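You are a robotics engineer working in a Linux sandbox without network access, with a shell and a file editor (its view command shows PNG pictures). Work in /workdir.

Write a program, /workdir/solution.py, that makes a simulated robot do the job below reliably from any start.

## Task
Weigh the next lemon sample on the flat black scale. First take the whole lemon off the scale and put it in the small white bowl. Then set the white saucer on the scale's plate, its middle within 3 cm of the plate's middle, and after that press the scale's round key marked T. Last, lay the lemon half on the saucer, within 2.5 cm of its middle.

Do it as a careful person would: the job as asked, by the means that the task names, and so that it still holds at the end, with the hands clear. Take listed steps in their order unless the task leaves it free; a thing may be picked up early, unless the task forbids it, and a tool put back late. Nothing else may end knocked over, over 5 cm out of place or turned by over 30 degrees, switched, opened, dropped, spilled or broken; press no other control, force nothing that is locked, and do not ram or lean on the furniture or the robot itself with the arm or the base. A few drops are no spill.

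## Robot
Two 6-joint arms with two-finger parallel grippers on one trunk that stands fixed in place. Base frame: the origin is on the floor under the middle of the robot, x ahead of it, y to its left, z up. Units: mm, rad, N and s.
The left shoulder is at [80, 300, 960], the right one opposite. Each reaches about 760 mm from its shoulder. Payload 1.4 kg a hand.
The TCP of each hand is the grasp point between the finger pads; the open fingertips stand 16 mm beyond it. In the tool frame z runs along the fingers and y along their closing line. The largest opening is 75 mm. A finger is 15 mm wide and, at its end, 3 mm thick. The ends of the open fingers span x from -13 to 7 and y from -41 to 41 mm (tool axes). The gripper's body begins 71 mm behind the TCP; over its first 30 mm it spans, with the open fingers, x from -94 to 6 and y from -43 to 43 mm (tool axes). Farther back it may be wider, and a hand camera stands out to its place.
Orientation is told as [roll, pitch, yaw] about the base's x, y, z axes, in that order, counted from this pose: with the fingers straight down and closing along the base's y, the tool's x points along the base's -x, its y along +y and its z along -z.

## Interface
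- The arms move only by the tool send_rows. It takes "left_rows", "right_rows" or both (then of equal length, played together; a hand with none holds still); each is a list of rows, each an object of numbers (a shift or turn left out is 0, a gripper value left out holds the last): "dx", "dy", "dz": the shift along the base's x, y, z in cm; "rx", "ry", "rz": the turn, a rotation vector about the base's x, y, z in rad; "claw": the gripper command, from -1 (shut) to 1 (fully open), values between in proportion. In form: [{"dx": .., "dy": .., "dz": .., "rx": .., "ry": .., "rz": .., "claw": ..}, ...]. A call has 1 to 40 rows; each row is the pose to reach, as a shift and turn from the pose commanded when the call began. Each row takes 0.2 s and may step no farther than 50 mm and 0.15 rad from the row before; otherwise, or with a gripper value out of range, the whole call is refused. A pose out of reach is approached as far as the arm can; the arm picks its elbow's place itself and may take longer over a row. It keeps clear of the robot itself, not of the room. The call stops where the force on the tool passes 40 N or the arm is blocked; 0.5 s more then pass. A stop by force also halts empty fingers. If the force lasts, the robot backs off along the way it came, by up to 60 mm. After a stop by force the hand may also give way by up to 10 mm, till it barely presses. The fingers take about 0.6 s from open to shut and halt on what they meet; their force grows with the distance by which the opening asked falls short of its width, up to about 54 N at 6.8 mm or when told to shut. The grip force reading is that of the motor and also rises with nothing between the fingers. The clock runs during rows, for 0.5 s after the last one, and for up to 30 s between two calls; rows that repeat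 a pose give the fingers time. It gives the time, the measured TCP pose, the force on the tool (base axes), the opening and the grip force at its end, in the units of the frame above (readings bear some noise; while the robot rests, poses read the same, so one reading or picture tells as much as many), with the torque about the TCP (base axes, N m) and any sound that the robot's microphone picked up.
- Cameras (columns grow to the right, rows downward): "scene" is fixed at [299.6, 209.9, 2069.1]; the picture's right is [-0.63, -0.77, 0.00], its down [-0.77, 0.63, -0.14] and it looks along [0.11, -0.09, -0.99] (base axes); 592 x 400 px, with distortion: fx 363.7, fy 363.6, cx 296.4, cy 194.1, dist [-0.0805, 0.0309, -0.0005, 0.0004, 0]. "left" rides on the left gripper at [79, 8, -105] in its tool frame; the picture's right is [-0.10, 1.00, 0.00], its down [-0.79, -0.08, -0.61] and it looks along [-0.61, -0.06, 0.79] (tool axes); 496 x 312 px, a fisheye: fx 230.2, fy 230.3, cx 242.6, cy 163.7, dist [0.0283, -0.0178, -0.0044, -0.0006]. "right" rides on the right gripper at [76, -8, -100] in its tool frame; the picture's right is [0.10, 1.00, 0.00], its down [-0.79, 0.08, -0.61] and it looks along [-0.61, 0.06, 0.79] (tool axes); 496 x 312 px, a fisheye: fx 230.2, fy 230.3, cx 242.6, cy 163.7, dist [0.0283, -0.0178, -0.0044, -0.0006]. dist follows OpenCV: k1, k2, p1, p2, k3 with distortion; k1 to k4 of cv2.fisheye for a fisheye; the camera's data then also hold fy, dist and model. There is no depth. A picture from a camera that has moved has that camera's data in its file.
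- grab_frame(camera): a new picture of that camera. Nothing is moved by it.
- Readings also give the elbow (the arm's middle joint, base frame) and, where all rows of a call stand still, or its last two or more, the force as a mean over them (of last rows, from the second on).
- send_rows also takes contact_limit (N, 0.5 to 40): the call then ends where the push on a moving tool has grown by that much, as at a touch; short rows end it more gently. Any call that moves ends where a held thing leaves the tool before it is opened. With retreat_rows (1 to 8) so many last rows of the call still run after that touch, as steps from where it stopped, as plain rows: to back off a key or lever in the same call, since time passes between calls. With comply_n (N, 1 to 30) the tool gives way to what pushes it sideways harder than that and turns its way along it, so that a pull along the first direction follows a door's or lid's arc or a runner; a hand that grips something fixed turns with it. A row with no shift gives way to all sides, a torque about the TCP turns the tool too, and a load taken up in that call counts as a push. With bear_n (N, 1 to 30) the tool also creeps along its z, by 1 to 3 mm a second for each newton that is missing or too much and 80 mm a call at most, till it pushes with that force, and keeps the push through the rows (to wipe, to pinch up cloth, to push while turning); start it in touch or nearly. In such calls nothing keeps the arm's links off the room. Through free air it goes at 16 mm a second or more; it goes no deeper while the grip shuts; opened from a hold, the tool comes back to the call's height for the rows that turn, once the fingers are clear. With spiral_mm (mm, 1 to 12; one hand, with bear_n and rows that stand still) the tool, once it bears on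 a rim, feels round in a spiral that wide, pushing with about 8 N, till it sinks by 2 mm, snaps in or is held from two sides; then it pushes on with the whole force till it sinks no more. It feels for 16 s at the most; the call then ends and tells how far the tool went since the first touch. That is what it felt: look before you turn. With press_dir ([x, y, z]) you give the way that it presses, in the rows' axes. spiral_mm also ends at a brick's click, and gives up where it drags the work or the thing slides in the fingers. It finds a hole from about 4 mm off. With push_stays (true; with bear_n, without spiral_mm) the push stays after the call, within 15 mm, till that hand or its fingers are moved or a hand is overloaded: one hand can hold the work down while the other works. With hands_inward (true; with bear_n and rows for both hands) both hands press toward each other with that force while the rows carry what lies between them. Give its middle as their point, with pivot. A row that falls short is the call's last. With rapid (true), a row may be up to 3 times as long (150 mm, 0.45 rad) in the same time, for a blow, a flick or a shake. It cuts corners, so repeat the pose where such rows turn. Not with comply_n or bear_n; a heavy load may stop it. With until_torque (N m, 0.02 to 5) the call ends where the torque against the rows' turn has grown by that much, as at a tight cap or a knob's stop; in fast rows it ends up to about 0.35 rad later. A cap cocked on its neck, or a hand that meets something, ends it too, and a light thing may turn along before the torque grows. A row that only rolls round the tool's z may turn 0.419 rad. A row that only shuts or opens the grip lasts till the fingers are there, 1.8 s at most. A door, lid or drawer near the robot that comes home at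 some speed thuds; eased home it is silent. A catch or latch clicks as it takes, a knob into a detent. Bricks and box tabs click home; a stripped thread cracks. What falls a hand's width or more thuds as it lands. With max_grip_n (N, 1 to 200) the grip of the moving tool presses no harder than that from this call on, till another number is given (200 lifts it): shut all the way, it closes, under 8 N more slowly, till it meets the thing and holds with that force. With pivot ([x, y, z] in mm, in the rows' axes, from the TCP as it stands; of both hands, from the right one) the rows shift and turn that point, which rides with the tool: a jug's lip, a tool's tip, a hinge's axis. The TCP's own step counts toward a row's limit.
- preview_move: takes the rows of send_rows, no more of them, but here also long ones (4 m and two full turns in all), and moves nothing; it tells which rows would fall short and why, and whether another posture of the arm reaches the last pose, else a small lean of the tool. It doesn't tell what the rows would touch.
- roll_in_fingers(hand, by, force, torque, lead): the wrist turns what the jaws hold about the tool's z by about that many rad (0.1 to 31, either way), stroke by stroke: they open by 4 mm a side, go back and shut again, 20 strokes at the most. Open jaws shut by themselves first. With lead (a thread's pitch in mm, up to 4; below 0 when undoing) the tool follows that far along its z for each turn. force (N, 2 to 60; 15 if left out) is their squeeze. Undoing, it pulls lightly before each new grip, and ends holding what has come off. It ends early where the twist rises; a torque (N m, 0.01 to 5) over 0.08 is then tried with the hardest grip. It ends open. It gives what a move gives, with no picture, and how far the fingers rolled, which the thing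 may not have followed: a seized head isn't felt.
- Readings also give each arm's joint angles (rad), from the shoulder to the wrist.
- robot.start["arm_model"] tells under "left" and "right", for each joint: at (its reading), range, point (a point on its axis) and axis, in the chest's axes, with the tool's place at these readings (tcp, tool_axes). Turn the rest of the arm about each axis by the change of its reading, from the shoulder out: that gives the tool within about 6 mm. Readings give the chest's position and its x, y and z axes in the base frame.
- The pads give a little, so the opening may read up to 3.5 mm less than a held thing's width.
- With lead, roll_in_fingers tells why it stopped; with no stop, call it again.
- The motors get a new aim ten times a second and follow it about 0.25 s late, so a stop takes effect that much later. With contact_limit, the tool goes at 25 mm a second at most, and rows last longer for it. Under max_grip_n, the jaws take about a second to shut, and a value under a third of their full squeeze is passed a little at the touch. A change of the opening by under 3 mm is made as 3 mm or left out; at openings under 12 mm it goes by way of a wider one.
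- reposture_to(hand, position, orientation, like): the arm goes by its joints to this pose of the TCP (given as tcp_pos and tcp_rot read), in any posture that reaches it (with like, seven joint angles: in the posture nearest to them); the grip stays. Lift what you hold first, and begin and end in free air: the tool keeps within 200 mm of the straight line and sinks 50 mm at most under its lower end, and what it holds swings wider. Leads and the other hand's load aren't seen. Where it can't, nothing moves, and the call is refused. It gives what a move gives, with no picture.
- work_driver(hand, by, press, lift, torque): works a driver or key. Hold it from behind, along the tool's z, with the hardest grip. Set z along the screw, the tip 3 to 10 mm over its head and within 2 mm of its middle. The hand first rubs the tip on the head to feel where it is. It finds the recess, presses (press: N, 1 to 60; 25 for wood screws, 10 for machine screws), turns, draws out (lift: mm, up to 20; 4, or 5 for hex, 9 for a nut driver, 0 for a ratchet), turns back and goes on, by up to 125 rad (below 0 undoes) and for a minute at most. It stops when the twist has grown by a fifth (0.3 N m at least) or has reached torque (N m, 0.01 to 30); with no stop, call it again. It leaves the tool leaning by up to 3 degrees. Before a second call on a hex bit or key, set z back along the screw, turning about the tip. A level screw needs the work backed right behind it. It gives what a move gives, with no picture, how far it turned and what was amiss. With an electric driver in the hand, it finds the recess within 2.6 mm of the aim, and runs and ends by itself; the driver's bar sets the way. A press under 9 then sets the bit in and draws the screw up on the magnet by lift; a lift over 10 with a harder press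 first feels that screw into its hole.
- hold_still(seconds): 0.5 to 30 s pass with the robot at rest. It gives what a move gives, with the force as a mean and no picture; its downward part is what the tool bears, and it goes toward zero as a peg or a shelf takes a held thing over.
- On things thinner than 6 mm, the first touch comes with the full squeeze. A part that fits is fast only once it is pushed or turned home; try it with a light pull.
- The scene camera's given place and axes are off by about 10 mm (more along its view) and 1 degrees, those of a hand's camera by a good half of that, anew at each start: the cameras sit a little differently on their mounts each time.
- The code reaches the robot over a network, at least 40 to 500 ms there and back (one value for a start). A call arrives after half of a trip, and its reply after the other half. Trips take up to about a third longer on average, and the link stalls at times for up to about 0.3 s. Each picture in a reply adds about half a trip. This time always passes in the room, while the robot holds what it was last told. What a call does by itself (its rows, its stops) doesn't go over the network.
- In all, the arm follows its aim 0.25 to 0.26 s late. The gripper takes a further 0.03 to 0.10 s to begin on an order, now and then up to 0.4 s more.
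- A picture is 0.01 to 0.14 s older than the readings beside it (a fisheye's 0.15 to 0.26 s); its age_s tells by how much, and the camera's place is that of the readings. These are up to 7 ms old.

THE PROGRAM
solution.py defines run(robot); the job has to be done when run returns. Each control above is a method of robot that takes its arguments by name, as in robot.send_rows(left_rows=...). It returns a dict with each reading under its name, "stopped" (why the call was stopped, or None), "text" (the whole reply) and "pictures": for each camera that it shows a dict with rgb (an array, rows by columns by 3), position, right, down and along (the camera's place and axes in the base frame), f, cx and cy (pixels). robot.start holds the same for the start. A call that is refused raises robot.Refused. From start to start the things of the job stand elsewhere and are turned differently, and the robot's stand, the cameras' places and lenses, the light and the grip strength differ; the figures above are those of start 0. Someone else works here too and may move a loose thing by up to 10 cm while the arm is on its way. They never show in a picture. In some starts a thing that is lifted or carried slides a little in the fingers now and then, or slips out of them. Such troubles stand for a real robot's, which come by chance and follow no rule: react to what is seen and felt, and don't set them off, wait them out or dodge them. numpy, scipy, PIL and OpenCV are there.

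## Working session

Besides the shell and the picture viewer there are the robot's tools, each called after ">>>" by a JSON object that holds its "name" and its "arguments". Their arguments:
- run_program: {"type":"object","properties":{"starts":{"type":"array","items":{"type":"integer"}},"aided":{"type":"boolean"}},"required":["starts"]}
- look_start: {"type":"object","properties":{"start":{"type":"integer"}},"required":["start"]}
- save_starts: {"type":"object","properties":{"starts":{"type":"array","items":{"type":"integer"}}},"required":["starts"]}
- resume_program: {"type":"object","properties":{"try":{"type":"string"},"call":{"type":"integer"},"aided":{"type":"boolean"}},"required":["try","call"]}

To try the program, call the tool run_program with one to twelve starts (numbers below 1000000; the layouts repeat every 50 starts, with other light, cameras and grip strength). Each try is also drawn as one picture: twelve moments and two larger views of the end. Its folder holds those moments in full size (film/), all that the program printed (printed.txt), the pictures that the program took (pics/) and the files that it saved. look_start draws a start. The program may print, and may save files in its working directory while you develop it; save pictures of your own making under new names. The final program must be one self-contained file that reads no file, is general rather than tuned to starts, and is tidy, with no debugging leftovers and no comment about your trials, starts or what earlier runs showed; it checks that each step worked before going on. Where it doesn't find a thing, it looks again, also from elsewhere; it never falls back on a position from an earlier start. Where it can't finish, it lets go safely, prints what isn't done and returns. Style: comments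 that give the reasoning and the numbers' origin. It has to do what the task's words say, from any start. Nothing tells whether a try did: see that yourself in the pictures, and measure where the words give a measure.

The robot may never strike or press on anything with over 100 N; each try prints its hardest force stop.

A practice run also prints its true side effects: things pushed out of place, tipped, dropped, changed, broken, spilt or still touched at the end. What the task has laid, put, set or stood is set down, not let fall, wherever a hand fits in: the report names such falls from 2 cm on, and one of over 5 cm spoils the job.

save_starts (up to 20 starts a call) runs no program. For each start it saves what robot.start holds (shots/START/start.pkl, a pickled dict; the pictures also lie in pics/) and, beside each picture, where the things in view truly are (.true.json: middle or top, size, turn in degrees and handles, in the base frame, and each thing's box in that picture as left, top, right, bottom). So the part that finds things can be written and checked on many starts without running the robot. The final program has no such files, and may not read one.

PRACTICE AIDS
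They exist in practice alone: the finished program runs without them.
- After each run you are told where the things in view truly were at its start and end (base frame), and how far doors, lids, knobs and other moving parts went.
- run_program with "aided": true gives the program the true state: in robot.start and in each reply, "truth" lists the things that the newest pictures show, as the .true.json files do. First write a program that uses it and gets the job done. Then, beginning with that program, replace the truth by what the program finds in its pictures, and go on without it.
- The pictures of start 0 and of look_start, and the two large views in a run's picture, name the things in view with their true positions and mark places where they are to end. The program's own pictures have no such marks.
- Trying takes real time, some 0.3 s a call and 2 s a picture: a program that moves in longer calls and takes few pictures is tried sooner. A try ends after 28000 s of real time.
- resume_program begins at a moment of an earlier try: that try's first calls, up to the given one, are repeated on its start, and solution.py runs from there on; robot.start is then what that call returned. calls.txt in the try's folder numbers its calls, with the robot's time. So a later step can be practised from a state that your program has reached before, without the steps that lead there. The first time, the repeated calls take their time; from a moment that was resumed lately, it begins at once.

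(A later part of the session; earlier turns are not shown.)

>>> {"name": "run_program", "arguments": {"starts": [19,17,21,14,32,35,48], "aided": true}}

```text
start 19: the program ran to its end; ended at 207 s after 99 calls; force stops 0; side effects: none; picture: runs/014_start19/film.png
truly, at the start (base frame, mm): lemon middle [556.0, -9.0, 966.0]; sugar bowl middle [640.0, -281.0, 941.0], turned -2.0 degrees; saucer middle [557.0, 215.0, 930.0], turned 42.0 degrees; kitchen scale pan top [558.0, 0.0, 938.0], turned -90.0 degrees; kitchen scale tare button middle [454.0, -55.0, 939.0], slid to -0.0 (shut 0.0, open 2.0); lemon half middle [452.0, -288.0, 939.0], turned 157.0 degrees; blender start key middle [616.0, 430.0, 982.0], slid to -0.0 (shut 0.0, open 4.0); soy drink carton middle [522.0, 299.0, 602.0], turned -90.0 degrees; kitchen scale middle [540.0, 0.0, 929.0], turned -90.0 degrees; oat drink carton middle [520.0, 411.0, 602.0], turned -91.0 degrees; whole milk carton middle [522.0, 187.0, 602.0], turned -89.0 degrees; cold brew bottle middle [522.0, -274.0, 573.0], turned -89.0 degrees; cold brew bottle middle [523.0, -366.0, 573.0], turned -91.0 degrees; bottle fridge door middle [410.0, -322.0, 490.0], turned to 0.0 degrees (shut 0.0, open 100.0); milk fridge door middle [410.0, 298.0, 490.0], turned to 0.0 degrees (shut 0.0, open 100.0); cold brew bottle middle [522.0, -181.0, 573.0], turned -93.0 degrees
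truly, at the end (base frame, mm): lemon middle [637.0, -284.0, 952.0]; sugar bowl middle [640.0, -281.0, 941.0], turned -2.0 degrees; saucer middle [557.0, -2.0, 948.0], turned 22.0 degrees; kitchen scale pan top [558.0, 0.0, 938.0], turned -90.0 degrees; kitchen scale tare button middle [454.0, -55.0, 939.0], slid to -0.0 (shut 0.0, open 2.0); lemon half middle [558.0, 3.0, 963.0], turned 133.0 degrees; blender start key middle [616.0, 430.0, 982.0], slid to -0.0 (shut 0.0, open 4.0); kitchen scale middle [540.0, 0.0, 929.0], turned -90.0 degrees
truly, parts that move: kitchen scale tare button slides from 0 (shut) to 2 (open) mm: -0 at the start, -0 to 2 on the way, -0 at the end; blender start key slides from 0 (shut) to 4 (open) mm: -0 at the start, -0 to -0 on the way, -0 at the end; bottle fridge door turns from 0 (shut) to 100 (open) degrees: 0 at the start, 0 to 0 on the way, 0 at the end; milk fridge door turns from 0 (shut) to 100 (open) degrees: 0 at the start, 0 to 0 on the way, 0 at the end; kettle lid turns from 0 (shut) to 82 (open) degrees: -0 at the start, -0 to -0 on the way, -0 at the end

start 17: the program ran to its end; ended at 211 s after 91 calls; force stops 0; side effects: none; picture: runs/014_start17/film.png
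truly, at the start (base frame, mm): lemon middle [546.0, 22.0, 966.0]; sugar bowl middle [507.0, -129.0, 941.0], turned 104.0 degrees; saucer middle [450.0, 379.0, 930.0], turned 20.0 degrees; kitchen scale pan top [548.0, 31.0, 938.0], turned -90.0 degrees; kitchen scale tare button middle [444.0, -24.0, 939.0], slid to -0.0 (shut 0.0, open 2.0); lemon half middle [434.0, -264.0, 939.0], turned 5.0 degrees; blender start key middle [566.0, 430.0, 982.0], slid to -0.0 (shut 0.0, open 4.0); kitchen scale middle [530.0, 31.0, 929.0], turned -90.0 degrees; blender jar middle [663.0, 430.0, 1165.0], turned -90.0 degrees
truly, at the end (base frame, mm): lemon middle [504.0, -133.0, 953.0]; sugar bowl middle [507.0, -129.0, 941.0], turned 104.0 degrees; saucer middle [549.0, 32.0, 948.0], turned -16.0 degrees; kitchen scale pan top [548.0, 31.0, 938.0], turned -90.0 degrees; kitchen scale tare button middle [444.0, -24.0, 939.0], slid to -0.0 (shut 0.0, open 2.0); lemon half middle [547.0, 27.0, 963.0], turned 54.0 degrees; blender start key middle [566.0, 430.0, 982.0], slid to -0.0 (shut 0.0, open 4.0); kitchen scale middle [530.0, 31.0, 929.0], turned -90.0 degrees
truly, parts that move: kitchen scale tare button slides from 0 (shut) to 2 (open) mm: -0 at the start, -0 to 2 on the way, -0 at the end; blender start key slides from 0 (shut) to 4 (open) mm: -0 at the start, -0 to -0 on the way, -0 at the end; blender sound hood turns from 0 (shut) to 95 (open) degrees: -0 at the start, -0 to -0 on the way, -0 at the end

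start 21: the program ran to its end; ended at 214 s after 100 calls; force stops 0; side effects: none; picture: runs/014_start21/film.png
truly, at the start (base frame, mm): lemon middle [611.0, 41.0, 966.0]; sugar bowl middle [602.0, -255.0, 941.0], turned 64.0 degrees; saucer middle [442.0, 316.0, 930.0], turned 106.0 degrees; kitchen scale pan top [613.0, 50.0, 938.0], turned -90.0 degrees; kitchen scale tare button middle [509.0, -5.0, 939.0], slid to -0.0 (shut 0.0, open 2.0); lemon half middle [441.0, -148.0, 939.0], turned -165.0 degrees; blender start key middle [566.0, 480.0, 982.0], slid to -0.0 (shut 0.0, open 4.0); kitchen scale middle [595.0, 50.0, 929.0], turned -90.0 degrees; blender jar middle [663.0, 480.0, 1165.0], turned -90.0 degrees
truly, at the end (base frame, mm): lemon middle [596.0, -259.0, 953.0]; sugar bowl middle [602.0, -257.0, 941.0], turned 64.0 degrees; saucer middle [613.0, 47.0, 948.0], turned 79.0 degrees; kitchen scale pan top [613.0, 50.0, 938.0], turned -90.0 degrees; kitchen scale tare button middle [509.0, -5.0, 939.0], slid to -0.0 (shut 0.0, open 2.0); lemon half middle [610.0, 47.0, 963.0], turned -138.0 degrees; blender start key middle [566.0, 480.0, 982.0], slid to -0.0 (shut 0.0, open 4.0); kitchen scale middle [595.0, 50.0, 929.0], turned -90.0 degrees
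truly, parts that move: kitchen scale tare button slides from 0 (shut) to 2 (open) mm: -0 at the start, -0 to 2 on the way, -0 at the end; blender start key slides from 0 (shut) to 4 (open) mm: -0 at the start, -0 to -0 on the way, -0 at the end; kettle lid turns from 0 (shut) to 82 (open) degrees: -0 at the start, -0 to -0 on the way, -0 at the end

start 14: the program ran to its end; ended at 215 s after 100 calls; force stops 0; side effects: none; picture: runs/014_start14/film.png
truly, at the start (base frame, mm): lemon middle [605.0, 41.0, 966.0]; sugar bowl middle [542.0, -213.0, 941.0], turned 93.0 degrees; saucer middle [424.0, 333.0, 930.0], turned 158.0 degrees; kitchen scale pan top [607.0, 50.0, 938.0], turned -90.0 degrees; kitchen scale tare button middle [503.0, -5.0, 939.0], slid to -0.0 (shut 0.0, open 2.0); lemon half middle [527.0, -92.0, 939.0], turned 144.0 degrees; blender start key middle [566.0, 480.0, 982.0], slid to -0.0 (shut 0.0, open 4.0); kitchen scale middle [589.0, 50.0, 929.0], turned -90.0 degrees; blender jar middle [663.0, 480.0, 1165.0], turned -90.0 degrees
truly, at the end (base frame, mm): lemon middle [538.0, -216.0, 953.0]; sugar bowl middle [542.0, -213.0, 941.0], turned 93.0 degrees; saucer middle [614.0, 49.0, 948.0], turned 123.0 degrees; kitchen scale pan top [607.0, 50.0, 938.0], turned -90.0 degrees; kitchen scale tare button middle [503.0, -5.0, 939.0], slid to -0.0 (shut 0.0, open 2.0); lemon half middle [613.0, 51.0, 963.0], turned 160.0 degrees; blender start key middle [566.0, 480.0, 982.0], slid to -0.0 (shut 0.0, open 4.0); kitchen scale middle [589.0, 50.0, 929.0], turned -90.0 degrees
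truly, parts that move: kitchen scale tare button slides from 0 (shut) to 2 (open) mm: -0 at the start, -0 to 2 on the way, -0 at the end; blender start key slides from 0 (shut) to 4 (open) mm: -0 at the start, -0 to -0 on the way, -0 at the end

start 32: the program ran to its end; ended at 263 s after 106 calls; force stops 0; side effects: none; picture: runs/014_start32/film.png
truly, at the start (base frame, mm): lemon middle [596.0, 114.0, 966.0]; sugar bowl middle [610.0, -66.0, 941.0], turned 166.0 degrees; saucer middle [484.0, 324.0, 930.0], turned -3.0 degrees; kitchen scale pan top [598.0, 123.0, 938.0], turned -90.0 degrees; kitchen scale tare button middle [494.0, 68.0, 939.0], slid to -0.0 (shut 0.0, open 2.0); lemon half middle [517.0, -199.0, 939.0], turned -49.0 degrees; kitchen scale middle [580.0, 123.0, 929.0], turned -90.0 degrees; soy drink carton middle [522.0, 349.0, 602.0], turned -90.0 degrees; blender start key middle [616.0, 480.0, 982.0], slid to -0.0 (shut 0.0, open 4.0); whole milk carton middle [522.0, 237.0, 602.0], turned -89.0 degrees; cold brew bottle middle [523.0, -316.0, 573.0], turned -91.0 degrees; oat drink carton middle [520.0, 461.0, 602.0], turned -91.0 degrees; cold brew bottle middle [522.0, -224.0, 573.0], turned -89.0 degrees; oat drink carton middle [520.0, 126.0, 602.0], turned -91.0 degrees; bottle fridge door middle [410.0, -272.0, 490.0], turned to 0.0 degrees (shut 0.0, open 100.0); cold brew bottle middle [523.0, -410.0, 573.0], turned -89.0 degrees
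truly, at the end (base frame, mm): lemon middle [613.0, -64.0, 953.0]; sugar bowl middle [610.0, -66.0, 941.0], turned 166.0 degrees; saucer middle [597.0, 123.0, 948.0], turned -8.0 degrees; kitchen scale pan top [598.0, 123.0, 938.0], turned -90.0 degrees; kitchen scale tare button middle [494.0, 68.0, 939.0], slid to -0.0 (shut 0.0, open 2.0); lemon half middle [593.0, 124.0, 963.0], turned -24.0 degrees; kitchen scale middle [580.0, 123.0, 929.0], turned -90.0 degrees; blender start key middle [616.0, 480.0, 982.0], slid to -0.0 (shut 0.0, open 4.0)
truly, parts that move: kitchen scale tare button slides from 0 (shut) to 2 (open) mm: -0 at the start, -0 to 2 on the way, -0 at the end; blender start key slides from 0 (shut) to 4 (open) mm: -0 at the start, -0 to -0 on the way, -0 at the end; bottle fridge door turns from 0 (shut) to 100 (open) degrees: 0 at the start, 0 to 0 on the way, 0 at the end; blender sound hood turns from 0 (shut) to 95 (open) degrees: -0 at the start, -0 to -0 on the way, -0 at the end

start 35: the program ran to its end; ended at 211 s after 95 calls; force stops 0; side effects: none; picture: runs/014_start35/film.png
truly, at the start (base frame, mm): lemon middle [646.0, 51.0, 966.0]; sugar bowl middle [676.0, -223.0, 941.0], turned -9.0 degrees; saucer middle [515.0, 413.0, 930.0], turned -166.0 degrees; kitchen scale pan top [648.0, 60.0, 938.0], turned -90.0 degrees; kitchen scale tare button middle [544.0, 5.0, 939.0], slid to -0.0 (shut 0.0, open 2.0); lemon half middle [510.0, -234.0, 939.0], turned 26.0 degrees; blender start key middle [666.0, 430.0, 982.0], slid to -0.0 (shut 0.0, open 4.0); soy drink carton middle [572.0, 299.0, 602.0], turned -90.0 degrees; kitchen scale middle [630.0, 60.0, 929.0], turned -90.0 degrees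; oat drink carton middle [570.0, 411.0, 602.0], turned -91.0 degrees; whole milk carton middle [572.0, 187.0, 602.0], turned -89.0 degrees; cold brew bottle middle [572.0, -274.0, 573.0], turned -89.0 degrees; milk fridge door middle [460.0, 298.0, 490.0], turned to 0.0 degrees (shut 0.0, open 100.0); bottle fridge door middle [460.0, -322.0, 490.0], turned to 0.0 degrees (shut 0.0, open 100.0); cold brew bottle middle [573.0, -366.0, 573.0], turned -91.0 degrees; cold brew bottle middle [572.0, -181.0, 573.0], turned -93.0 degrees
truly, at the end (base frame, mm): lemon middle [668.0, -222.0, 953.0]; sugar bowl middle [674.0, -223.0, 941.0], turned -8.0 degrees; saucer middle [650.0, 58.0, 948.0], turned 166.0 degrees; kitchen scale pan top [648.0, 60.0, 938.0], turned -90.0 degrees; kitchen scale tare button middle [544.0, 5.0, 939.0], slid to -0.0 (shut 0.0, open 2.0); lemon half middle [644.0, 55.0, 963.0], turned 54.0 degrees; blender start key middle [666.0, 430.0, 982.0], slid to -0.0 (shut 0.0, open 4.0)
truly, parts that move: kitchen scale tare button slides from 0 (shut) to 2 (open) mm: -0 at the start, -0 to 1.7 on the way, -0 at the end; blender start key slides from 0 (shut) to 4 (open) mm: -0 at the start, -0 to -0 on the way, -0 at the end; milk fridge door turns from 0 (shut) to 100 (open) degrees: 0 at the start, 0 to 0 on the way, 0 at the end; bottle fridge door turns from 0 (shut) to 100 (open) degrees: 0 at the start, 0 to 0 on the way, 0 at the end

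start 48: the program ran to its end; ended at 242 s after 114 calls; force stops 0; side effects: none; picture: runs/014_start48/film.png
truly, at the start (base frame, mm): lemon middle [646.0, 89.0, 966.0]; sugar bowl middle [672.0, -242.0, 941.0], turned 33.0 degrees; saucer middle [550.0, 316.0, 930.0], turned 173.0 degrees; kitchen scale pan top [648.0, 98.0, 938.0], turned -90.0 degrees; kitchen scale tare button middle [544.0, 43.0, 939.0], slid to -0.0 (shut 0.0, open 2.0); lemon half middle [604.0, -124.0, 939.0], turned 163.0 degrees; kitchen scale middle [630.0, 98.0, 929.0], turned -90.0 degrees; soy drink carton middle [572.0, 349.0, 602.0], turned -90.0 degrees; whole milk carton middle [572.0, 237.0, 602.0], turned -89.0 degrees; blender start key middle [666.0, 480.0, 982.0], slid to -0.0 (shut 0.0, open 4.0); cold brew bottle middle [573.0, -316.0, 573.0], turned -91.0 degrees; bottle fridge door middle [460.0, -272.0, 490.0], turned to 0.0 degrees (shut 0.0, open 100.0); milk fridge door middle [460.0, 348.0, 490.0], turned to 0.0 degrees (shut 0.0, open 100.0); oat drink carton middle [570.0, 461.0, 602.0], turned -91.0 degrees; cold brew bottle middle [572.0, -224.0, 573.0], turned -89.0 degrees; oat drink carton middle [570.0, 126.0, 602.0], turned -91.0 degrees
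truly, at the end (base frame, mm): lemon middle [667.0, -245.0, 953.0]; sugar bowl middle [672.0, -243.0, 941.0], turned 32.0 degrees; saucer middle [653.0, 102.0, 948.0], turned 153.0 degrees; kitchen scale pan top [648.0, 98.0, 938.0], turned -90.0 degrees; kitchen scale tare button middle [544.0, 43.0, 939.0], slid to -0.0 (shut 0.0, open 2.0); lemon half middle [651.0, 104.0, 963.0], turned -168.0 degrees; kitchen scale middle [630.0, 98.0, 929.0], turned -90.0 degrees; blender start key middle [666.0, 480.0, 982.0], slid to -0.0 (shut 0.0, open 4.0)
truly, parts that move: kitchen scale tare button slides from 0 (shut) to 2 (open) mm: -0 at the start, -0 to 1.7 on the way, -0 at the end; blender start key slides from 0 (shut) to 4 (open) mm: -0 at the start, -0 to -0 on the way, -0 at the end; bottle fridge door turns from 0 (shut) to 100 (open) degrees: 0 at the start, 0 to 0 on the way, 0 at the end; milk fridge door turns from 0 (shut) to 100 (open) degrees: 0 at the start, 0 to 0 on the way, 0 at the end; kettle lid turns from 0 (shut) to 82 (open) degrees: -0 at the start, -0 to -0 on the way, -0 at the end
```

```bash
cd /workdir; grep -E "pressed|text width|!!|SETBACK" runs/014_*/trace.txt | cut -c1-220; cat runs/014_*/printed.txt
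```

```text
runs/014_start14/trace.txt:[150.7]   !! None ['heard: click']
runs/014_start14/trace.txt:[150.7]   pressed F [4.4, 3.1, 4.3] tip-key [ 0.   0.5 -2.1]
runs/014_start14/trace.txt:[155.3]   text width 28.0
runs/014_start17/trace.txt:[151.5]   !! None ['heard: click']
runs/014_start17/trace.txt:[151.5]   pressed F [4.5, 3.6, 5.2] tip-key [ 1.3  0.2 -2.5]
runs/014_start17/trace.txt:[156.3]   text width 27.0
runs/014_start19/trace.txt:[155.5]   !! None ['heard: click']
runs/014_start19/trace.txt:[155.5]   pressed F [4.9, 3.2, 5.3] tip-key [-0.3  0.6 -1.8]
runs/014_start19/trace.txt:[160.6]   text width 28.0
runs/014_start21/trace.txt:[158.6]   !! None ['heard: click']
runs/014_start21/trace.txt:[158.6]   pressed F [3.3, 2.4, 4.9] tip-key [ 0.3  1.  -1.4]
runs/014_start21/trace.txt:[164.1]   text width 28.0
runs/014_start32/trace.txt:[197.6]   !! None ['heard: click']
runs/014_start32/trace.txt:[197.6]   pressed F [3.0, -2.4, 5.2] tip-key [-0.4  0.1 -2.2]
runs/014_start32/trace.txt:[203.1]   text width 28.0
runs/014_start35/trace.txt:[153.3]   !! None ['heard: click']
runs/014_start35/trace.txt:[153.3]   pressed F [4.8, -3.3, 5.1] tip-key [-0.2 -1.5 -2. ]
runs/014_start35/trace.txt:[157.8]   text width 29.0
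runs/014_start48/trace.txt:[148.7]   !! None ['heard: click']
runs/014_start48/trace.txt:[148.7]   pressed F [4.9, -3.0, 4.0] tip-key [-0.2 -0.6 -1.8]
runs/014_start48/trace.txt:[153.7]   text width 28.0
```

>>> {"name": "run_program", "arguments": {"starts": [29,30,31,33,34,36,37,38,39,40], "aided": true}}

```text
start 29: the program ran to its end; ended at 229 s after 98 calls; force stops 0; side effects: none; picture: runs/015_start29/film.png
truly, at the start (base frame, mm): lemon middle [618.0, -9.0, 966.0]; sugar bowl middle [631.0, -315.0, 941.0], turned -164.0 degrees; saucer middle [515.0, 370.0, 930.0], turned 99.0 degrees; kitchen scale pan top [620.0, 0.0, 938.0], turned -90.0 degrees; kitchen scale tare button middle [516.0, -55.0, 939.0], slid to -0.0 (shut 0.0, open 2.0); lemon half middle [476.0, -197.0, 939.0], turned 70.0 degrees; blender start key middle [666.0, 430.0, 982.0], slid to -0.0 (shut 0.0, open 4.0); soy drink carton middle [572.0, 299.0, 602.0], turned -90.0 degrees; oat drink carton middle [570.0, 411.0, 602.0], turned -91.0 degrees; whole milk carton middle [572.0, 187.0, 602.0], turned -89.0 degrees; kitchen scale middle [602.0, 0.0, 929.0], turned -90.0 degrees; cold brew bottle middle [572.0, -274.0, 573.0], turned -89.0 degrees; bottle fridge door middle [460.0, -322.0, 490.0], turned to 0.0 degrees (shut 0.0, open 100.0); milk fridge door middle [460.0, 298.0, 490.0], turned to 0.0 degrees (shut 0.0, open 100.0); cold brew bottle middle [573.0, -366.0, 573.0], turned -91.0 degrees; cold brew bottle middle [572.0, -181.0, 573.0], turned -93.0 degrees
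truly, at the end (base frame, mm): lemon middle [623.0, -317.0, 953.0]; sugar bowl middle [629.0, -317.0, 941.0], turned -161.0 degrees; saucer middle [619.0, -1.0, 948.0], turned 70.0 degrees; kitchen scale pan top [620.0, 0.0, 938.0], turned -90.0 degrees; kitchen scale tare button middle [516.0, -55.0, 939.0], slid to -0.0 (shut 0.0, open 2.0); lemon half middle [620.0, 4.0, 963.0], turned 24.0 degrees; blender start key middle [666.0, 430.0, 982.0], slid to -0.0 (shut 0.0, open 4.0)
truly, parts that move: kitchen scale tare button slides from 0 (shut) to 2 (open) mm: -0 at the start, -0 to 2 on the way, -0 at the end; blender start key slides from 0 (shut) to 4 (open) mm: -0 at the start, -0 to -0 on the way, -0 at the end; bottle fridge door turns from 0 (shut) to 100 (open) degrees: 0 at the start, 0 to 0 on the way, 0 at the end; milk fridge door turns from 0 (shut) to 100 (open) degrees: 0 at the start, 0 to 0 on the way, 0 at the end; kettle lid turns from 0 (shut) to 82 (open) degrees: -0 at the start, -0 to -0 on the way, -0 at the end

start 30: the program ran to its end; ended at 233 s after 101 calls; force stops 0; side effects: none; picture: runs/015_start30/film.png
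truly, at the start (base frame, mm): lemon middle [598.0, -9.0, 966.0]; sugar bowl middle [636.0, -271.0, 941.0], turned 180.0 degrees; saucer middle [554.0, 240.0, 930.0], turned 34.0 degrees; kitchen scale pan top [600.0, 0.0, 938.0], turned -90.0 degrees; kitchen scale tare button middle [496.0, -55.0, 939.0], slid to -0.0 (shut 0.0, open 2.0); lemon half middle [513.0, -149.0, 939.0], turned -134.0 degrees; blender start key middle [666.0, 430.0, 982.0], slid to -0.0 (shut 0.0, open 4.0); soy drink carton middle [572.0, 299.0, 602.0], turned -90.0 degrees; kitchen scale middle [582.0, 0.0, 929.0], turned -90.0 degrees; oat drink carton middle [570.0, 411.0, 602.0], turned -91.0 degrees; whole milk carton middle [572.0, 187.0, 602.0], turned -89.0 degrees; cold brew bottle middle [572.0, -274.0, 573.0], turned -89.0 degrees; bottle fridge door middle [460.0, -322.0, 490.0], turned to 0.0 degrees (shut 0.0, open 100.0); milk fridge door middle [460.0, 298.0, 490.0], turned to 0.0 degrees (shut 0.0, open 100.0); cold brew bottle middle [573.0, -366.0, 573.0], turned -91.0 degrees; cold brew bottle middle [572.0, -181.0, 573.0], turned -93.0 degrees
truly, at the end (base frame, mm): lemon middle [615.0, -276.0, 953.0]; sugar bowl middle [619.0, -271.0, 941.0], turned 177.0 degrees; saucer middle [599.0, -3.0, 948.0], turned 12.0 degrees; kitchen scale pan top [600.0, 0.0, 938.0], turned -90.0 degrees; kitchen scale tare button middle [496.0, -55.0, 939.0], slid to -0.0 (shut 0.0, open 2.0); lemon half middle [599.0, 0.0, 963.0], turned -127.0 degrees; blender start key middle [666.0, 430.0, 982.0], slid to -0.0 (shut 0.0, open 4.0)
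truly, parts that move: kitchen scale tare button slides from 0 (shut) to 2 (open) mm: -0 at the start, -0 to 1.9 on the way, -0 at the end; blender start key slides from 0 (shut) to 4 (open) mm: -0 at the start, -0 to -0 on the way, -0 at the end; bottle fridge door turns from 0 (shut) to 100 (open) degrees: 0 at the start, 0 to 0 on the way, 0 at the end; milk fridge door turns from 0 (shut) to 100 (open) degrees: 0 at the start, 0 to 0 on the way, 0 at the end

start 31: the program ran to its end; ended at 257 s after 97 calls; force stops 0; side effects: none; picture: runs/015_start31/film.png
truly, at the start (base frame, mm): lemon middle [628.0, -9.0, 966.0]; sugar bowl middle [620.0, -296.0, 941.0], turned 137.0 degrees; saucer middle [485.0, 294.0, 930.0], turned 105.0 degrees; kitchen scale pan top [630.0, 0.0, 938.0], turned -90.0 degrees; kitchen scale tare button middle [526.0, -55.0, 939.0], slid to -0.0 (shut 0.0, open 2.0); lemon half middle [555.0, -144.0, 939.0], turned 125.0 degrees; blender start key middle [616.0, 430.0, 982.0], slid to -0.0 (shut 0.0, open 4.0); soy drink carton middle [522.0, 299.0, 602.0], turned -90.0 degrees; oat drink carton middle [520.0, 411.0, 602.0], turned -91.0 degrees; whole milk carton middle [522.0, 187.0, 602.0], turned -89.0 degrees; cold brew bottle middle [522.0, -274.0, 573.0], turned -89.0 degrees; cold brew bottle middle [523.0, -366.0, 573.0], turned -91.0 degrees; milk fridge door middle [410.0, 298.0, 490.0], turned to 0.0 degrees (shut 0.0, open 100.0); bottle fridge door middle [410.0, -322.0, 490.0], turned to 0.0 degrees (shut 0.0, open 100.0); cold brew bottle middle [522.0, -181.0, 573.0], turned -93.0 degrees; cold brew bottle middle [523.0, -460.0, 573.0], turned -89.0 degrees
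truly, at the end (base frame, mm): lemon middle [612.0, -297.0, 953.0]; sugar bowl middle [619.0, -297.0, 941.0], turned 139.0 degrees; saucer middle [630.0, 2.0, 948.0], turned 86.0 degrees; kitchen scale pan top [630.0, 0.0, 938.0], turned -90.0 degrees; kitchen scale tare button middle [526.0, -55.0, 939.0], slid to -0.0 (shut 0.0, open 2.0); lemon half middle [626.0, 0.0, 963.0], turned 107.0 degrees; blender start key middle [616.0, 430.0, 982.0], slid to -0.0 (shut 0.0, open 4.0)
truly, parts that move: kitchen scale tare button slides from 0 (shut) to 2 (open) mm: -0 at the start, -0 to 0.6 on the way, -0 at the end; blender start key slides from 0 (shut) to 4 (open) mm: -0 at the start, -0 to -0 on the way, -0 at the end; milk fridge door turns from 0 (shut) to 100 (open) degrees: 0 at the start, 0 to 0 on the way, 0 at the end; bottle fridge door turns from 0 (shut) to 100 (open) degrees: 0 at the start, 0 to 0 on the way, 0 at the end; kettle lid turns from 0 (shut) to 82 (open) degrees: -0 at the start, -0 to -0 on the way, -0 at the end

start 33: the program ran to its end; ended at 231 s after 103 calls; force stops 0; side effects: none; picture: runs/015_start33/film.png
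truly, at the start (base frame, mm): lemon middle [596.0, -59.0, 966.0]; sugar bowl middle [605.0, -227.0, 941.0], turned -80.0 degrees; saucer middle [473.0, 228.0, 930.0], turned -19.0 degrees; kitchen scale pan top [598.0, -50.0, 938.0], turned -90.0 degrees; kitchen scale tare button middle [494.0, -105.0, 939.0], slid to -0.0 (shut 0.0, open 2.0); lemon half middle [495.0, -323.0, 939.0], turned 163.0 degrees; blender start key middle [566.0, 380.0, 982.0], slid to -0.0 (shut 0.0, open 4.0); blender jar middle [663.0, 380.0, 1165.0], turned -90.0 degrees; blender sound hood middle [666.0, 380.0, 1288.0], turned to -0.0 degrees (shut 0.0, open 95.0)
truly, at the end (base frame, mm): lemon middle [601.0, -231.0, 952.0]; sugar bowl middle [604.0, -229.0, 941.0], turned -78.0 degrees; saucer middle [602.0, -47.0, 948.0], turned -51.0 degrees; kitchen scale pan top [598.0, -50.0, 938.0], turned -90.0 degrees; kitchen scale tare button middle [494.0, -105.0, 939.0], slid to -0.0 (shut 0.0, open 2.0); lemon half middle [599.0, -47.0, 963.0], turned -154.0 degrees; blender start key middle [566.0, 380.0, 982.0], slid to -0.0 (shut 0.0, open 4.0); kitchen scale middle [580.0, -50.0, 929.0], turned -90.0 degrees; blender jar middle [663.0, 380.0, 1165.0], turned -90.0 degrees
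truly, parts that move: kitchen scale tare button slides from 0 (shut) to 2 (open) mm: -0 at the start, -0 to 2 on the way, -0 at the end; blender start key slides from 0 (shut) to 4 (open) mm: -0 at the start, -0 to -0 on the way, -0 at the end; blender sound hood turns from 0 (shut) to 95 (open) degrees: -0 at the start, -0 to -0 on the way, -0 at the end
Setback: the saucer is not as it was.

start 34: the program ran to its end; ended at 206 s after 87 calls; force stops 6, the hardest at 40 N; side effects: none; picture: runs/015_start34/film.png
truly, at the start (base frame, mm): lemon middle [627.0, -9.0, 966.0]; sugar bowl middle [681.0, -220.0, 941.0], turned -90.0 degrees; saucer middle [505.0, 257.0, 930.0], turned 106.0 degrees; kitchen scale pan top [629.0, 0.0, 938.0], turned -90.0 degrees; kitchen scale tare button middle [525.0, -55.0, 939.0], slid to -0.0 (shut 0.0, open 2.0); lemon half middle [512.0, -253.0, 939.0], turned 80.0 degrees; blender start key middle [516.0, 430.0, 982.0], slid to -0.0 (shut 0.0, open 4.0); blender jar middle [613.0, 430.0, 1165.0], turned -90.0 degrees; blender sound hood middle [616.0, 430.0, 1288.0], turned to -0.0 degrees (shut 0.0, open 95.0); kitchen scale middle [611.0, 0.0, 929.0], turned -90.0 degrees
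truly, at the end (base frame, mm): lemon middle [647.0, -218.0, 952.0]; sugar bowl middle [649.0, -221.0, 941.0], turned -93.0 degrees; saucer middle [505.0, 257.0, 930.0], turned 106.0 degrees; kitchen scale pan top [629.0, 0.0, 938.0], turned -90.0 degrees; kitchen scale tare button middle [525.0, -55.0, 939.0], slid to -0.0 (shut 0.0, open 2.0); lemon half middle [512.0, -253.0, 939.0], turned 80.0 degrees; blender start key middle [516.0, 430.0, 982.0], slid to -0.0 (shut 0.0, open 4.0); blender jar middle [613.0, 430.0, 1165.0], turned -90.0 degrees
truly, parts that move: kitchen scale tare button slides from 0 (shut) to 2 (open) mm: -0 at the start, -0 to -0 on the way, -0 at the end; blender start key slides from 0 (shut) to 4 (open) mm: -0 at the start, -0 to -0 on the way, -0 at the end; blender sound hood turns from 0 (shut) to 95 (open) degrees: -0 at the start, -0 to -0 on the way, -0 at the end
Setback: the right arm was stopped: stopped in row 12 (right hand): the force on the tool passed its limit at 40 N (the readings are from after the stop); the commanded pose is now the measured one.
Setback: the right arm was stopped: stopped in row 29 (right hand): the force on the tool passed its limit at 40 N (the readings are from after the stop); the commanded pose is now the measured one.
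Setback: the right arm was stopped: stopped in row 17 (right hand): the force on the tool passed its limit at 40 N (the readings are from after the stop); the commanded pose is now the measured one.
Setback: the right arm was stopped: stopped in row 5 (right hand): the force on the tool passed its limit at 40 N (the readings are from after the stop); the commanded pose is now the measured one.
Setback: the right arm was stopped: stopped in row 9 (right hand): the force on the tool passed its limit at 40 N (the readings are from after the stop); the commanded pose is now the measured one.
Setback: the right arm was stopped: stopped in row 25 (right hand): the arm was blocked; the commanded pose is now the measured one.
Setback: the left arm was stopped: stopped in row 3 (right hand): the force on the tool passed its limit at 40 N (the readings are from after the stop); the commanded pose is now the measured one.
Setback: the lemon cannot be set down as planned.
Setback: the lemon cannot be set down as planned.
Setback: the right arm was stopped: stopped in row 4 (right hand): the arm was blocked; the commanded pose is now the measured one.
Setback: the right arm was stopped: stopped in row 12 (right hand): the arm was blocked; the commanded pose is now the measured one.
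Setback: the right arm was stopped: stopped in row 31 (right hand): the arm was blocked; the commanded pose is now the measured one.
Setback: the right arm was stopped: stopped in row 11 (right hand): the arm was blocked; the commanded pose is now the measured one.
Not done: the saucer onto the scale's plate; pressing the key marked T; the lemon half onto the saucer.

start 36: the program ran to its end; ended at 205 s after 95 calls; force stops 0; side effects: none; picture: runs/015_start36/film.png
truly, at the start (base frame, mm): lemon middle [596.0, 38.0, 966.0]; sugar bowl middle [597.0, -151.0, 941.0], turned -177.0 degrees; saucer middle [549.0, 305.0, 930.0], turned 87.0 degrees; kitchen scale pan top [598.0, 47.0, 938.0], turned -90.0 degrees; kitchen scale tare button middle [494.0, -8.0, 939.0], slid to -0.0 (shut 0.0, open 2.0); lemon half middle [452.0, -159.0, 939.0], turned -64.0 degrees; blender start key middle [616.0, 430.0, 982.0], slid to -0.0 (shut 0.0, open 4.0); soy drink carton middle [522.0, 299.0, 602.0], turned -90.0 degrees; kitchen scale middle [580.0, 47.0, 929.0], turned -90.0 degrees; oat drink carton middle [520.0, 411.0, 602.0], turned -91.0 degrees; whole milk carton middle [522.0, 187.0, 602.0], turned -89.0 degrees; cold brew bottle middle [522.0, -274.0, 573.0], turned -89.0 degrees; cold brew bottle middle [523.0, -366.0, 573.0], turned -91.0 degrees; milk fridge door middle [410.0, 298.0, 490.0], turned to 0.0 degrees (shut 0.0, open 100.0); bottle fridge door middle [410.0, -322.0, 490.0], turned to 0.0 degrees (shut 0.0, open 100.0); cold brew bottle middle [522.0, -181.0, 573.0], turned -93.0 degrees
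truly, at the end (base frame, mm): lemon middle [591.0, -153.0, 952.0]; sugar bowl middle [597.0, -151.0, 941.0], turned -177.0 degrees; saucer middle [596.0, 45.0, 948.0], turned 69.0 degrees; kitchen scale pan top [598.0, 47.0, 938.0], turned -90.0 degrees; kitchen scale tare button middle [494.0, -8.0, 939.0], slid to -0.0 (shut 0.0, open 2.0); lemon half middle [593.0, 47.0, 963.0], turned -47.0 degrees; blender start key middle [616.0, 430.0, 982.0], slid to -0.0 (shut 0.0, open 4.0); kitchen scale middle [580.0, 47.0, 929.0], turned -90.0 degrees
truly, parts that move: kitchen scale tare button slides from 0 (shut) to 2 (open) mm: -0 at the start, -0 to 2 on the way, -0 at the end; blender start key slides from 0 (shut) to 4 (open) mm: -0 at the start, -0 to -0 on the way, -0 at the end; milk fridge door turns from 0 (shut) to 100 (open) degrees: 0 at the start, 0 to 0 on the way, 0 at the end; bottle fridge door turns from 0 (shut) to 100 (open) degrees: 0 at the start, 0 to 0 on the way, 0 at the end; blender sound hood turns from 0 (shut) to 95 (open) degrees: -0 at the start, -0 to -0 on the way, -0 at the end

start 37: the program ran to its end; ended at 241 s after 98 calls; force stops 0; side effects: none; picture: runs/015_start37/film.png
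truly, at the start (base frame, mm): lemon middle [648.0, -109.0, 966.0]; sugar bowl middle [602.0, -389.0, 941.0], turned 99.0 degrees; saucer middle [516.0, 233.0, 930.0], turned -51.0 degrees; kitchen scale pan top [650.0, -100.0, 938.0], turned -90.0 degrees; kitchen scale tare button middle [546.0, -155.0, 939.0], slid to -0.0 (shut 0.0, open 2.0); lemon half middle [529.0, -264.0, 939.0], turned 171.0 degrees; blender start key middle [616.0, 330.0, 982.0], slid to -0.0 (shut 0.0, open 4.0); oat drink carton middle [520.0, 311.0, 602.0], turned -91.0 degrees; soy drink carton middle [522.0, 199.0, 602.0], turned -90.0 degrees; kitchen scale middle [632.0, -100.0, 929.0], turned -90.0 degrees; whole milk carton middle [523.0, 423.0, 602.0], turned -90.0 degrees; cold brew bottle middle [522.0, -281.0, 573.0], turned -93.0 degrees; cold brew bottle middle [522.0, -374.0, 573.0], turned -89.0 degrees; cold brew bottle middle [521.0, -188.0, 573.0], turned -89.0 degrees; milk fridge door middle [410.0, 198.0, 490.0], turned to 0.0 degrees (shut 0.0, open 100.0); whole milk carton middle [522.0, 87.0, 602.0], turned -89.0 degrees
truly, at the end (base frame, mm): lemon middle [595.0, -391.0, 953.0]; sugar bowl middle [601.0, -389.0, 941.0], turned 99.0 degrees; saucer middle [651.0, -100.0, 948.0], turned -97.0 degrees; kitchen scale pan top [650.0, -100.0, 938.0], turned -90.0 degrees; kitchen scale tare button middle [546.0, -155.0, 939.0], slid to -0.0 (shut 0.0, open 2.0); lemon half middle [648.0, -99.0, 963.0], turned -167.0 degrees; blender start key middle [616.0, 330.0, 982.0], slid to -0.0 (shut 0.0, open 4.0); kitchen scale middle [632.0, -100.0, 929.0], turned -90.0 degrees
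truly, parts that move: kitchen scale tare button slides from 0 (shut) to 2 (open) mm: -0 at the start, -0 to 1.7 on the way, -0 at the end; blender start key slides from 0 (shut) to 4 (open) mm: -0 at the start, -0 to -0 on the way, -0 at the end; milk fridge door turns from 0 (shut) to 100 (open) degrees: 0 at the start, 0 to 0 on the way, 0 at the end; bottle fridge door turns from 0 (shut) to 100 (open) degrees: 0 at the start, 0 to 0 on the way, 0 at the end; blender sound hood turns from 0 (shut) to 95 (open) degrees: -0 at the start, -0 to -0 on the way, -0 at the end

start 38: the program ran to its end; ended at 222 s after 95 calls; force stops 0; side effects: none; picture: runs/015_start38/film.png
truly, at the start (base frame, mm): lemon middle [596.0, -32.0, 966.0]; sugar bowl middle [631.0, -321.0, 941.0], turned 81.0 degrees; saucer middle [459.0, 234.0, 930.0], turned -177.0 degrees; kitchen scale pan top [598.0, -23.0, 938.0], turned -90.0 degrees; kitchen scale tare button middle [494.0, -78.0, 939.0], slid to -0.0 (shut 0.0, open 2.0); lemon half middle [504.0, -173.0, 939.0], turned 120.0 degrees; blender start key middle [616.0, 330.0, 982.0], slid to -0.0 (shut 0.0, open 4.0); whole milk carton middle [523.0, 423.0, 602.0], turned -90.0 degrees; oat drink carton middle [520.0, 311.0, 602.0], turned -91.0 degrees; kitchen scale middle [580.0, -23.0, 929.0], turned -90.0 degrees; cold brew bottle middle [522.0, -281.0, 573.0], turned -93.0 degrees; cold brew bottle middle [522.0, -374.0, 573.0], turned -89.0 degrees; cold brew bottle middle [521.0, -188.0, 573.0], turned -89.0 degrees; soy drink carton middle [522.0, 199.0, 602.0], turned -90.0 degrees; bottle fridge door middle [410.0, -422.0, 490.0], turned to 0.0 degrees (shut 0.0, open 100.0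); cold brew bottle middle [523.0, -466.0, 573.0], turned -91.0 degrees
truly, at the end (base frame, mm): lemon middle [625.0, -321.0, 953.0]; sugar bowl middle [631.0, -321.0, 941.0], turned 82.0 degrees; saucer middle [597.0, -24.0, 948.0], turned 163.0 degrees; kitchen scale pan top [598.0, -23.0, 938.0], turned -90.0 degrees; kitchen scale tare button middle [494.0, -78.0, 939.0], slid to -0.0 (shut 0.0, open 2.0); lemon half middle [592.0, -22.0, 963.0], turned 146.0 degrees; blender start key middle [616.0, 330.0, 982.0], slid to -0.0 (shut 0.0, open 4.0); kitchen scale middle [580.0, -23.0, 929.0], turned -90.0 degrees
truly, parts that move: kitchen scale tare button slides from 0 (shut) to 2 (open) mm: -0 at the start, -0 to 0.7 on the way, -0 at the end; blender start key slides from 0 (shut) to 4 (open) mm: -0 at the start, -0 to -0 on the way, -0 at the end; bottle fridge door turns from 0 (shut) to 100 (open) degrees: 0 at the start, 0 to 0 on the way, 0 at the end

start 39: the program ran to its end; ended at 227 s after 92 calls; force stops 0; side effects: none; picture: runs/015_start39/film.png
truly, at the start (base frame, mm): lemon middle [550.0, -59.0, 966.0]; sugar bowl middle [521.0, -351.0, 941.0], turned 111.0 degrees; saucer middle [591.0, 170.0, 930.0], turned -104.0 degrees; kitchen scale pan top [552.0, -50.0, 938.0], turned -90.0 degrees; kitchen scale tare button middle [448.0, -105.0, 939.0], slid to -0.0 (shut 0.0, open 2.0); lemon half middle [499.0, -223.0, 939.0], turned -32.0 degrees; blender start key middle [616.0, 380.0, 982.0], slid to -0.0 (shut 0.0, open 4.0); kitchen scale middle [534.0, -50.0, 929.0], turned -90.0 degrees; soy drink carton middle [522.0, 249.0, 602.0], turned -90.0 degrees; oat drink carton middle [520.0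, 361.0, 602.0], turned -91.0 degrees; cold brew bottle middle [522.0, -324.0, 573.0], turned -89.0 degrees; cold brew bottle middle [522.0, -231.0, 573.0], turned -93.0 degrees; whole milk carton middle [522.0, 137.0, 602.0], turned -89.0 degrees; cold brew bottle middle [523.0, -416.0, 573.0], turned -91.0 degrees; whole milk carton middle [523.0, 473.0, 602.0], turned -90.0 degrees; bottle fridge door middle [410.0, -372.0, 490.0], turned to 0.0 degrees (shut 0.0, open 100.0)
truly, at the end (base frame, mm): lemon middle [514.0, -353.0, 953.0]; sugar bowl middle [520.0, -352.0, 941.0], turned 112.0 degrees; saucer middle [550.0, -51.0, 948.0], turned -126.0 degrees; kitchen scale pan top [552.0, -50.0, 938.0], turned -90.0 degrees; kitchen scale tare button middle [448.0, -105.0, 939.0], slid to -0.0 (shut 0.0, open 2.0); lemon half middle [548.0, -51.0, 963.0], turned -22.0 degrees; blender start key middle [616.0, 380.0, 982.0], slid to -0.0 (shut 0.0, open 4.0); kitchen scale middle [534.0, -50.0, 929.0], turned -90.0 degrees
truly, parts that move: kitchen scale tare button slides from 0 (shut) to 2 (open) mm: -0 at the start, -0 to 2 on the way, -0 at the end; blender start key slides from 0 (shut) to 4 (open) mm: -0 at the start, -0 to -0 on the way, -0 at the end; bottle fridge door turns from 0 (shut) to 100 (open) degrees: 0 at the start, 0 to 0 on the way, 0 at the end; blender sound hood turns from 0 (shut) to 95 (open) degrees: -0 at the start, -0 to -0 on the way, -0 at the end

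start 40: the program ran to its end; ended at 229 s after 103 calls; force stops 0; side effects: none; picture: runs/015_start40/film.png
truly, at the start (base frame, mm): lemon middle [547.0, -9.0, 966.0]; sugar bowl middle [637.0, -340.0, 941.0], turned 7.0 degrees; saucer middle [545.0, 199.0, 930.0], turned 99.0 degrees; kitchen scale pan top [549.0, 0.0, 938.0], turned -90.0 degrees; kitchen scale tare button middle [445.0, -55.0, 939.0], slid to -0.0 (shut 0.0, open 2.0); lemon half middle [464.0, -253.0, 939.0], turned 153.0 degrees; blender start key middle [616.0, 430.0, 982.0], slid to -0.0 (shut 0.0, open 4.0); soy drink carton middle [522.0, 299.0, 602.0], turned -90.0 degrees; kitchen scale middle [531.0, 0.0, 929.0], turned -90.0 degrees; oat drink carton middle [520.0, 411.0, 602.0], turned -91.0 degrees; whole milk carton middle [522.0, 187.0, 602.0], turned -89.0 degrees; cold brew bottle middle [522.0, -274.0, 573.0], turned -89.0 degrees; cold brew bottle middle [523.0, -366.0, 573.0], turned -91.0 degrees; milk fridge door middle [410.0, 298.0, 490.0], turned to 0.0 degrees (shut 0.0, open 100.0); bottle fridge door middle [410.0, -322.0, 490.0], turned to 0.0 degrees (shut 0.0, open 100.0); cold brew bottle middle [522.0, -181.0, 573.0], turned -93.0 degrees
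truly, at the end (base frame, mm): lemon middle [630.0, -343.0, 952.0]; sugar bowl middle [635.0, -342.0, 941.0], turned 9.0 degrees; saucer middle [551.0, -1.0, 948.0], turned 82.0 degrees; kitchen scale pan top [549.0, 0.0, 938.0], turned -90.0 degrees; kitchen scale tare button middle [445.0, -55.0, 939.0], slid to -0.0 (shut 0.0, open 2.0); lemon half middle [550.0, 0.0, 963.0], turned 156.0 degrees; blender start key middle [616.0, 430.0, 982.0], slid to -0.0 (shut 0.0, open 4.0); kitchen scale middle [531.0, 0.0, 929.0], turned -90.0 degrees
truly, parts that move: kitchen scale tare button slides from 0 (shut) to 2 (open) mm: -0 at the start, -0 to 2 on the way, -0 at the end; blender start key slides from 0 (shut) to 4 (open) mm: -0 at the start, -0 to -0 on the way, -0 at the end; milk fridge door turns from 0 (shut) to 100 (open) degrees: 0 at the start, 0 to 0 on the way, 0 at the end; bottle fridge door turns from 0 (shut) to 100 (open) degrees: 0 at the start, 0 to 0 on the way, 0 at the end; kettle lid turns from 0 (shut) to 82 (open) degrees: -0 at the start, -0 to -0 on the way, -0 at the end; blender sound hood turns from 0 (shut) to 95 (open) degrees: -0 at the start, -0 to -0 on the way, -0 at the end
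Setback: the saucer is not as it was.
```

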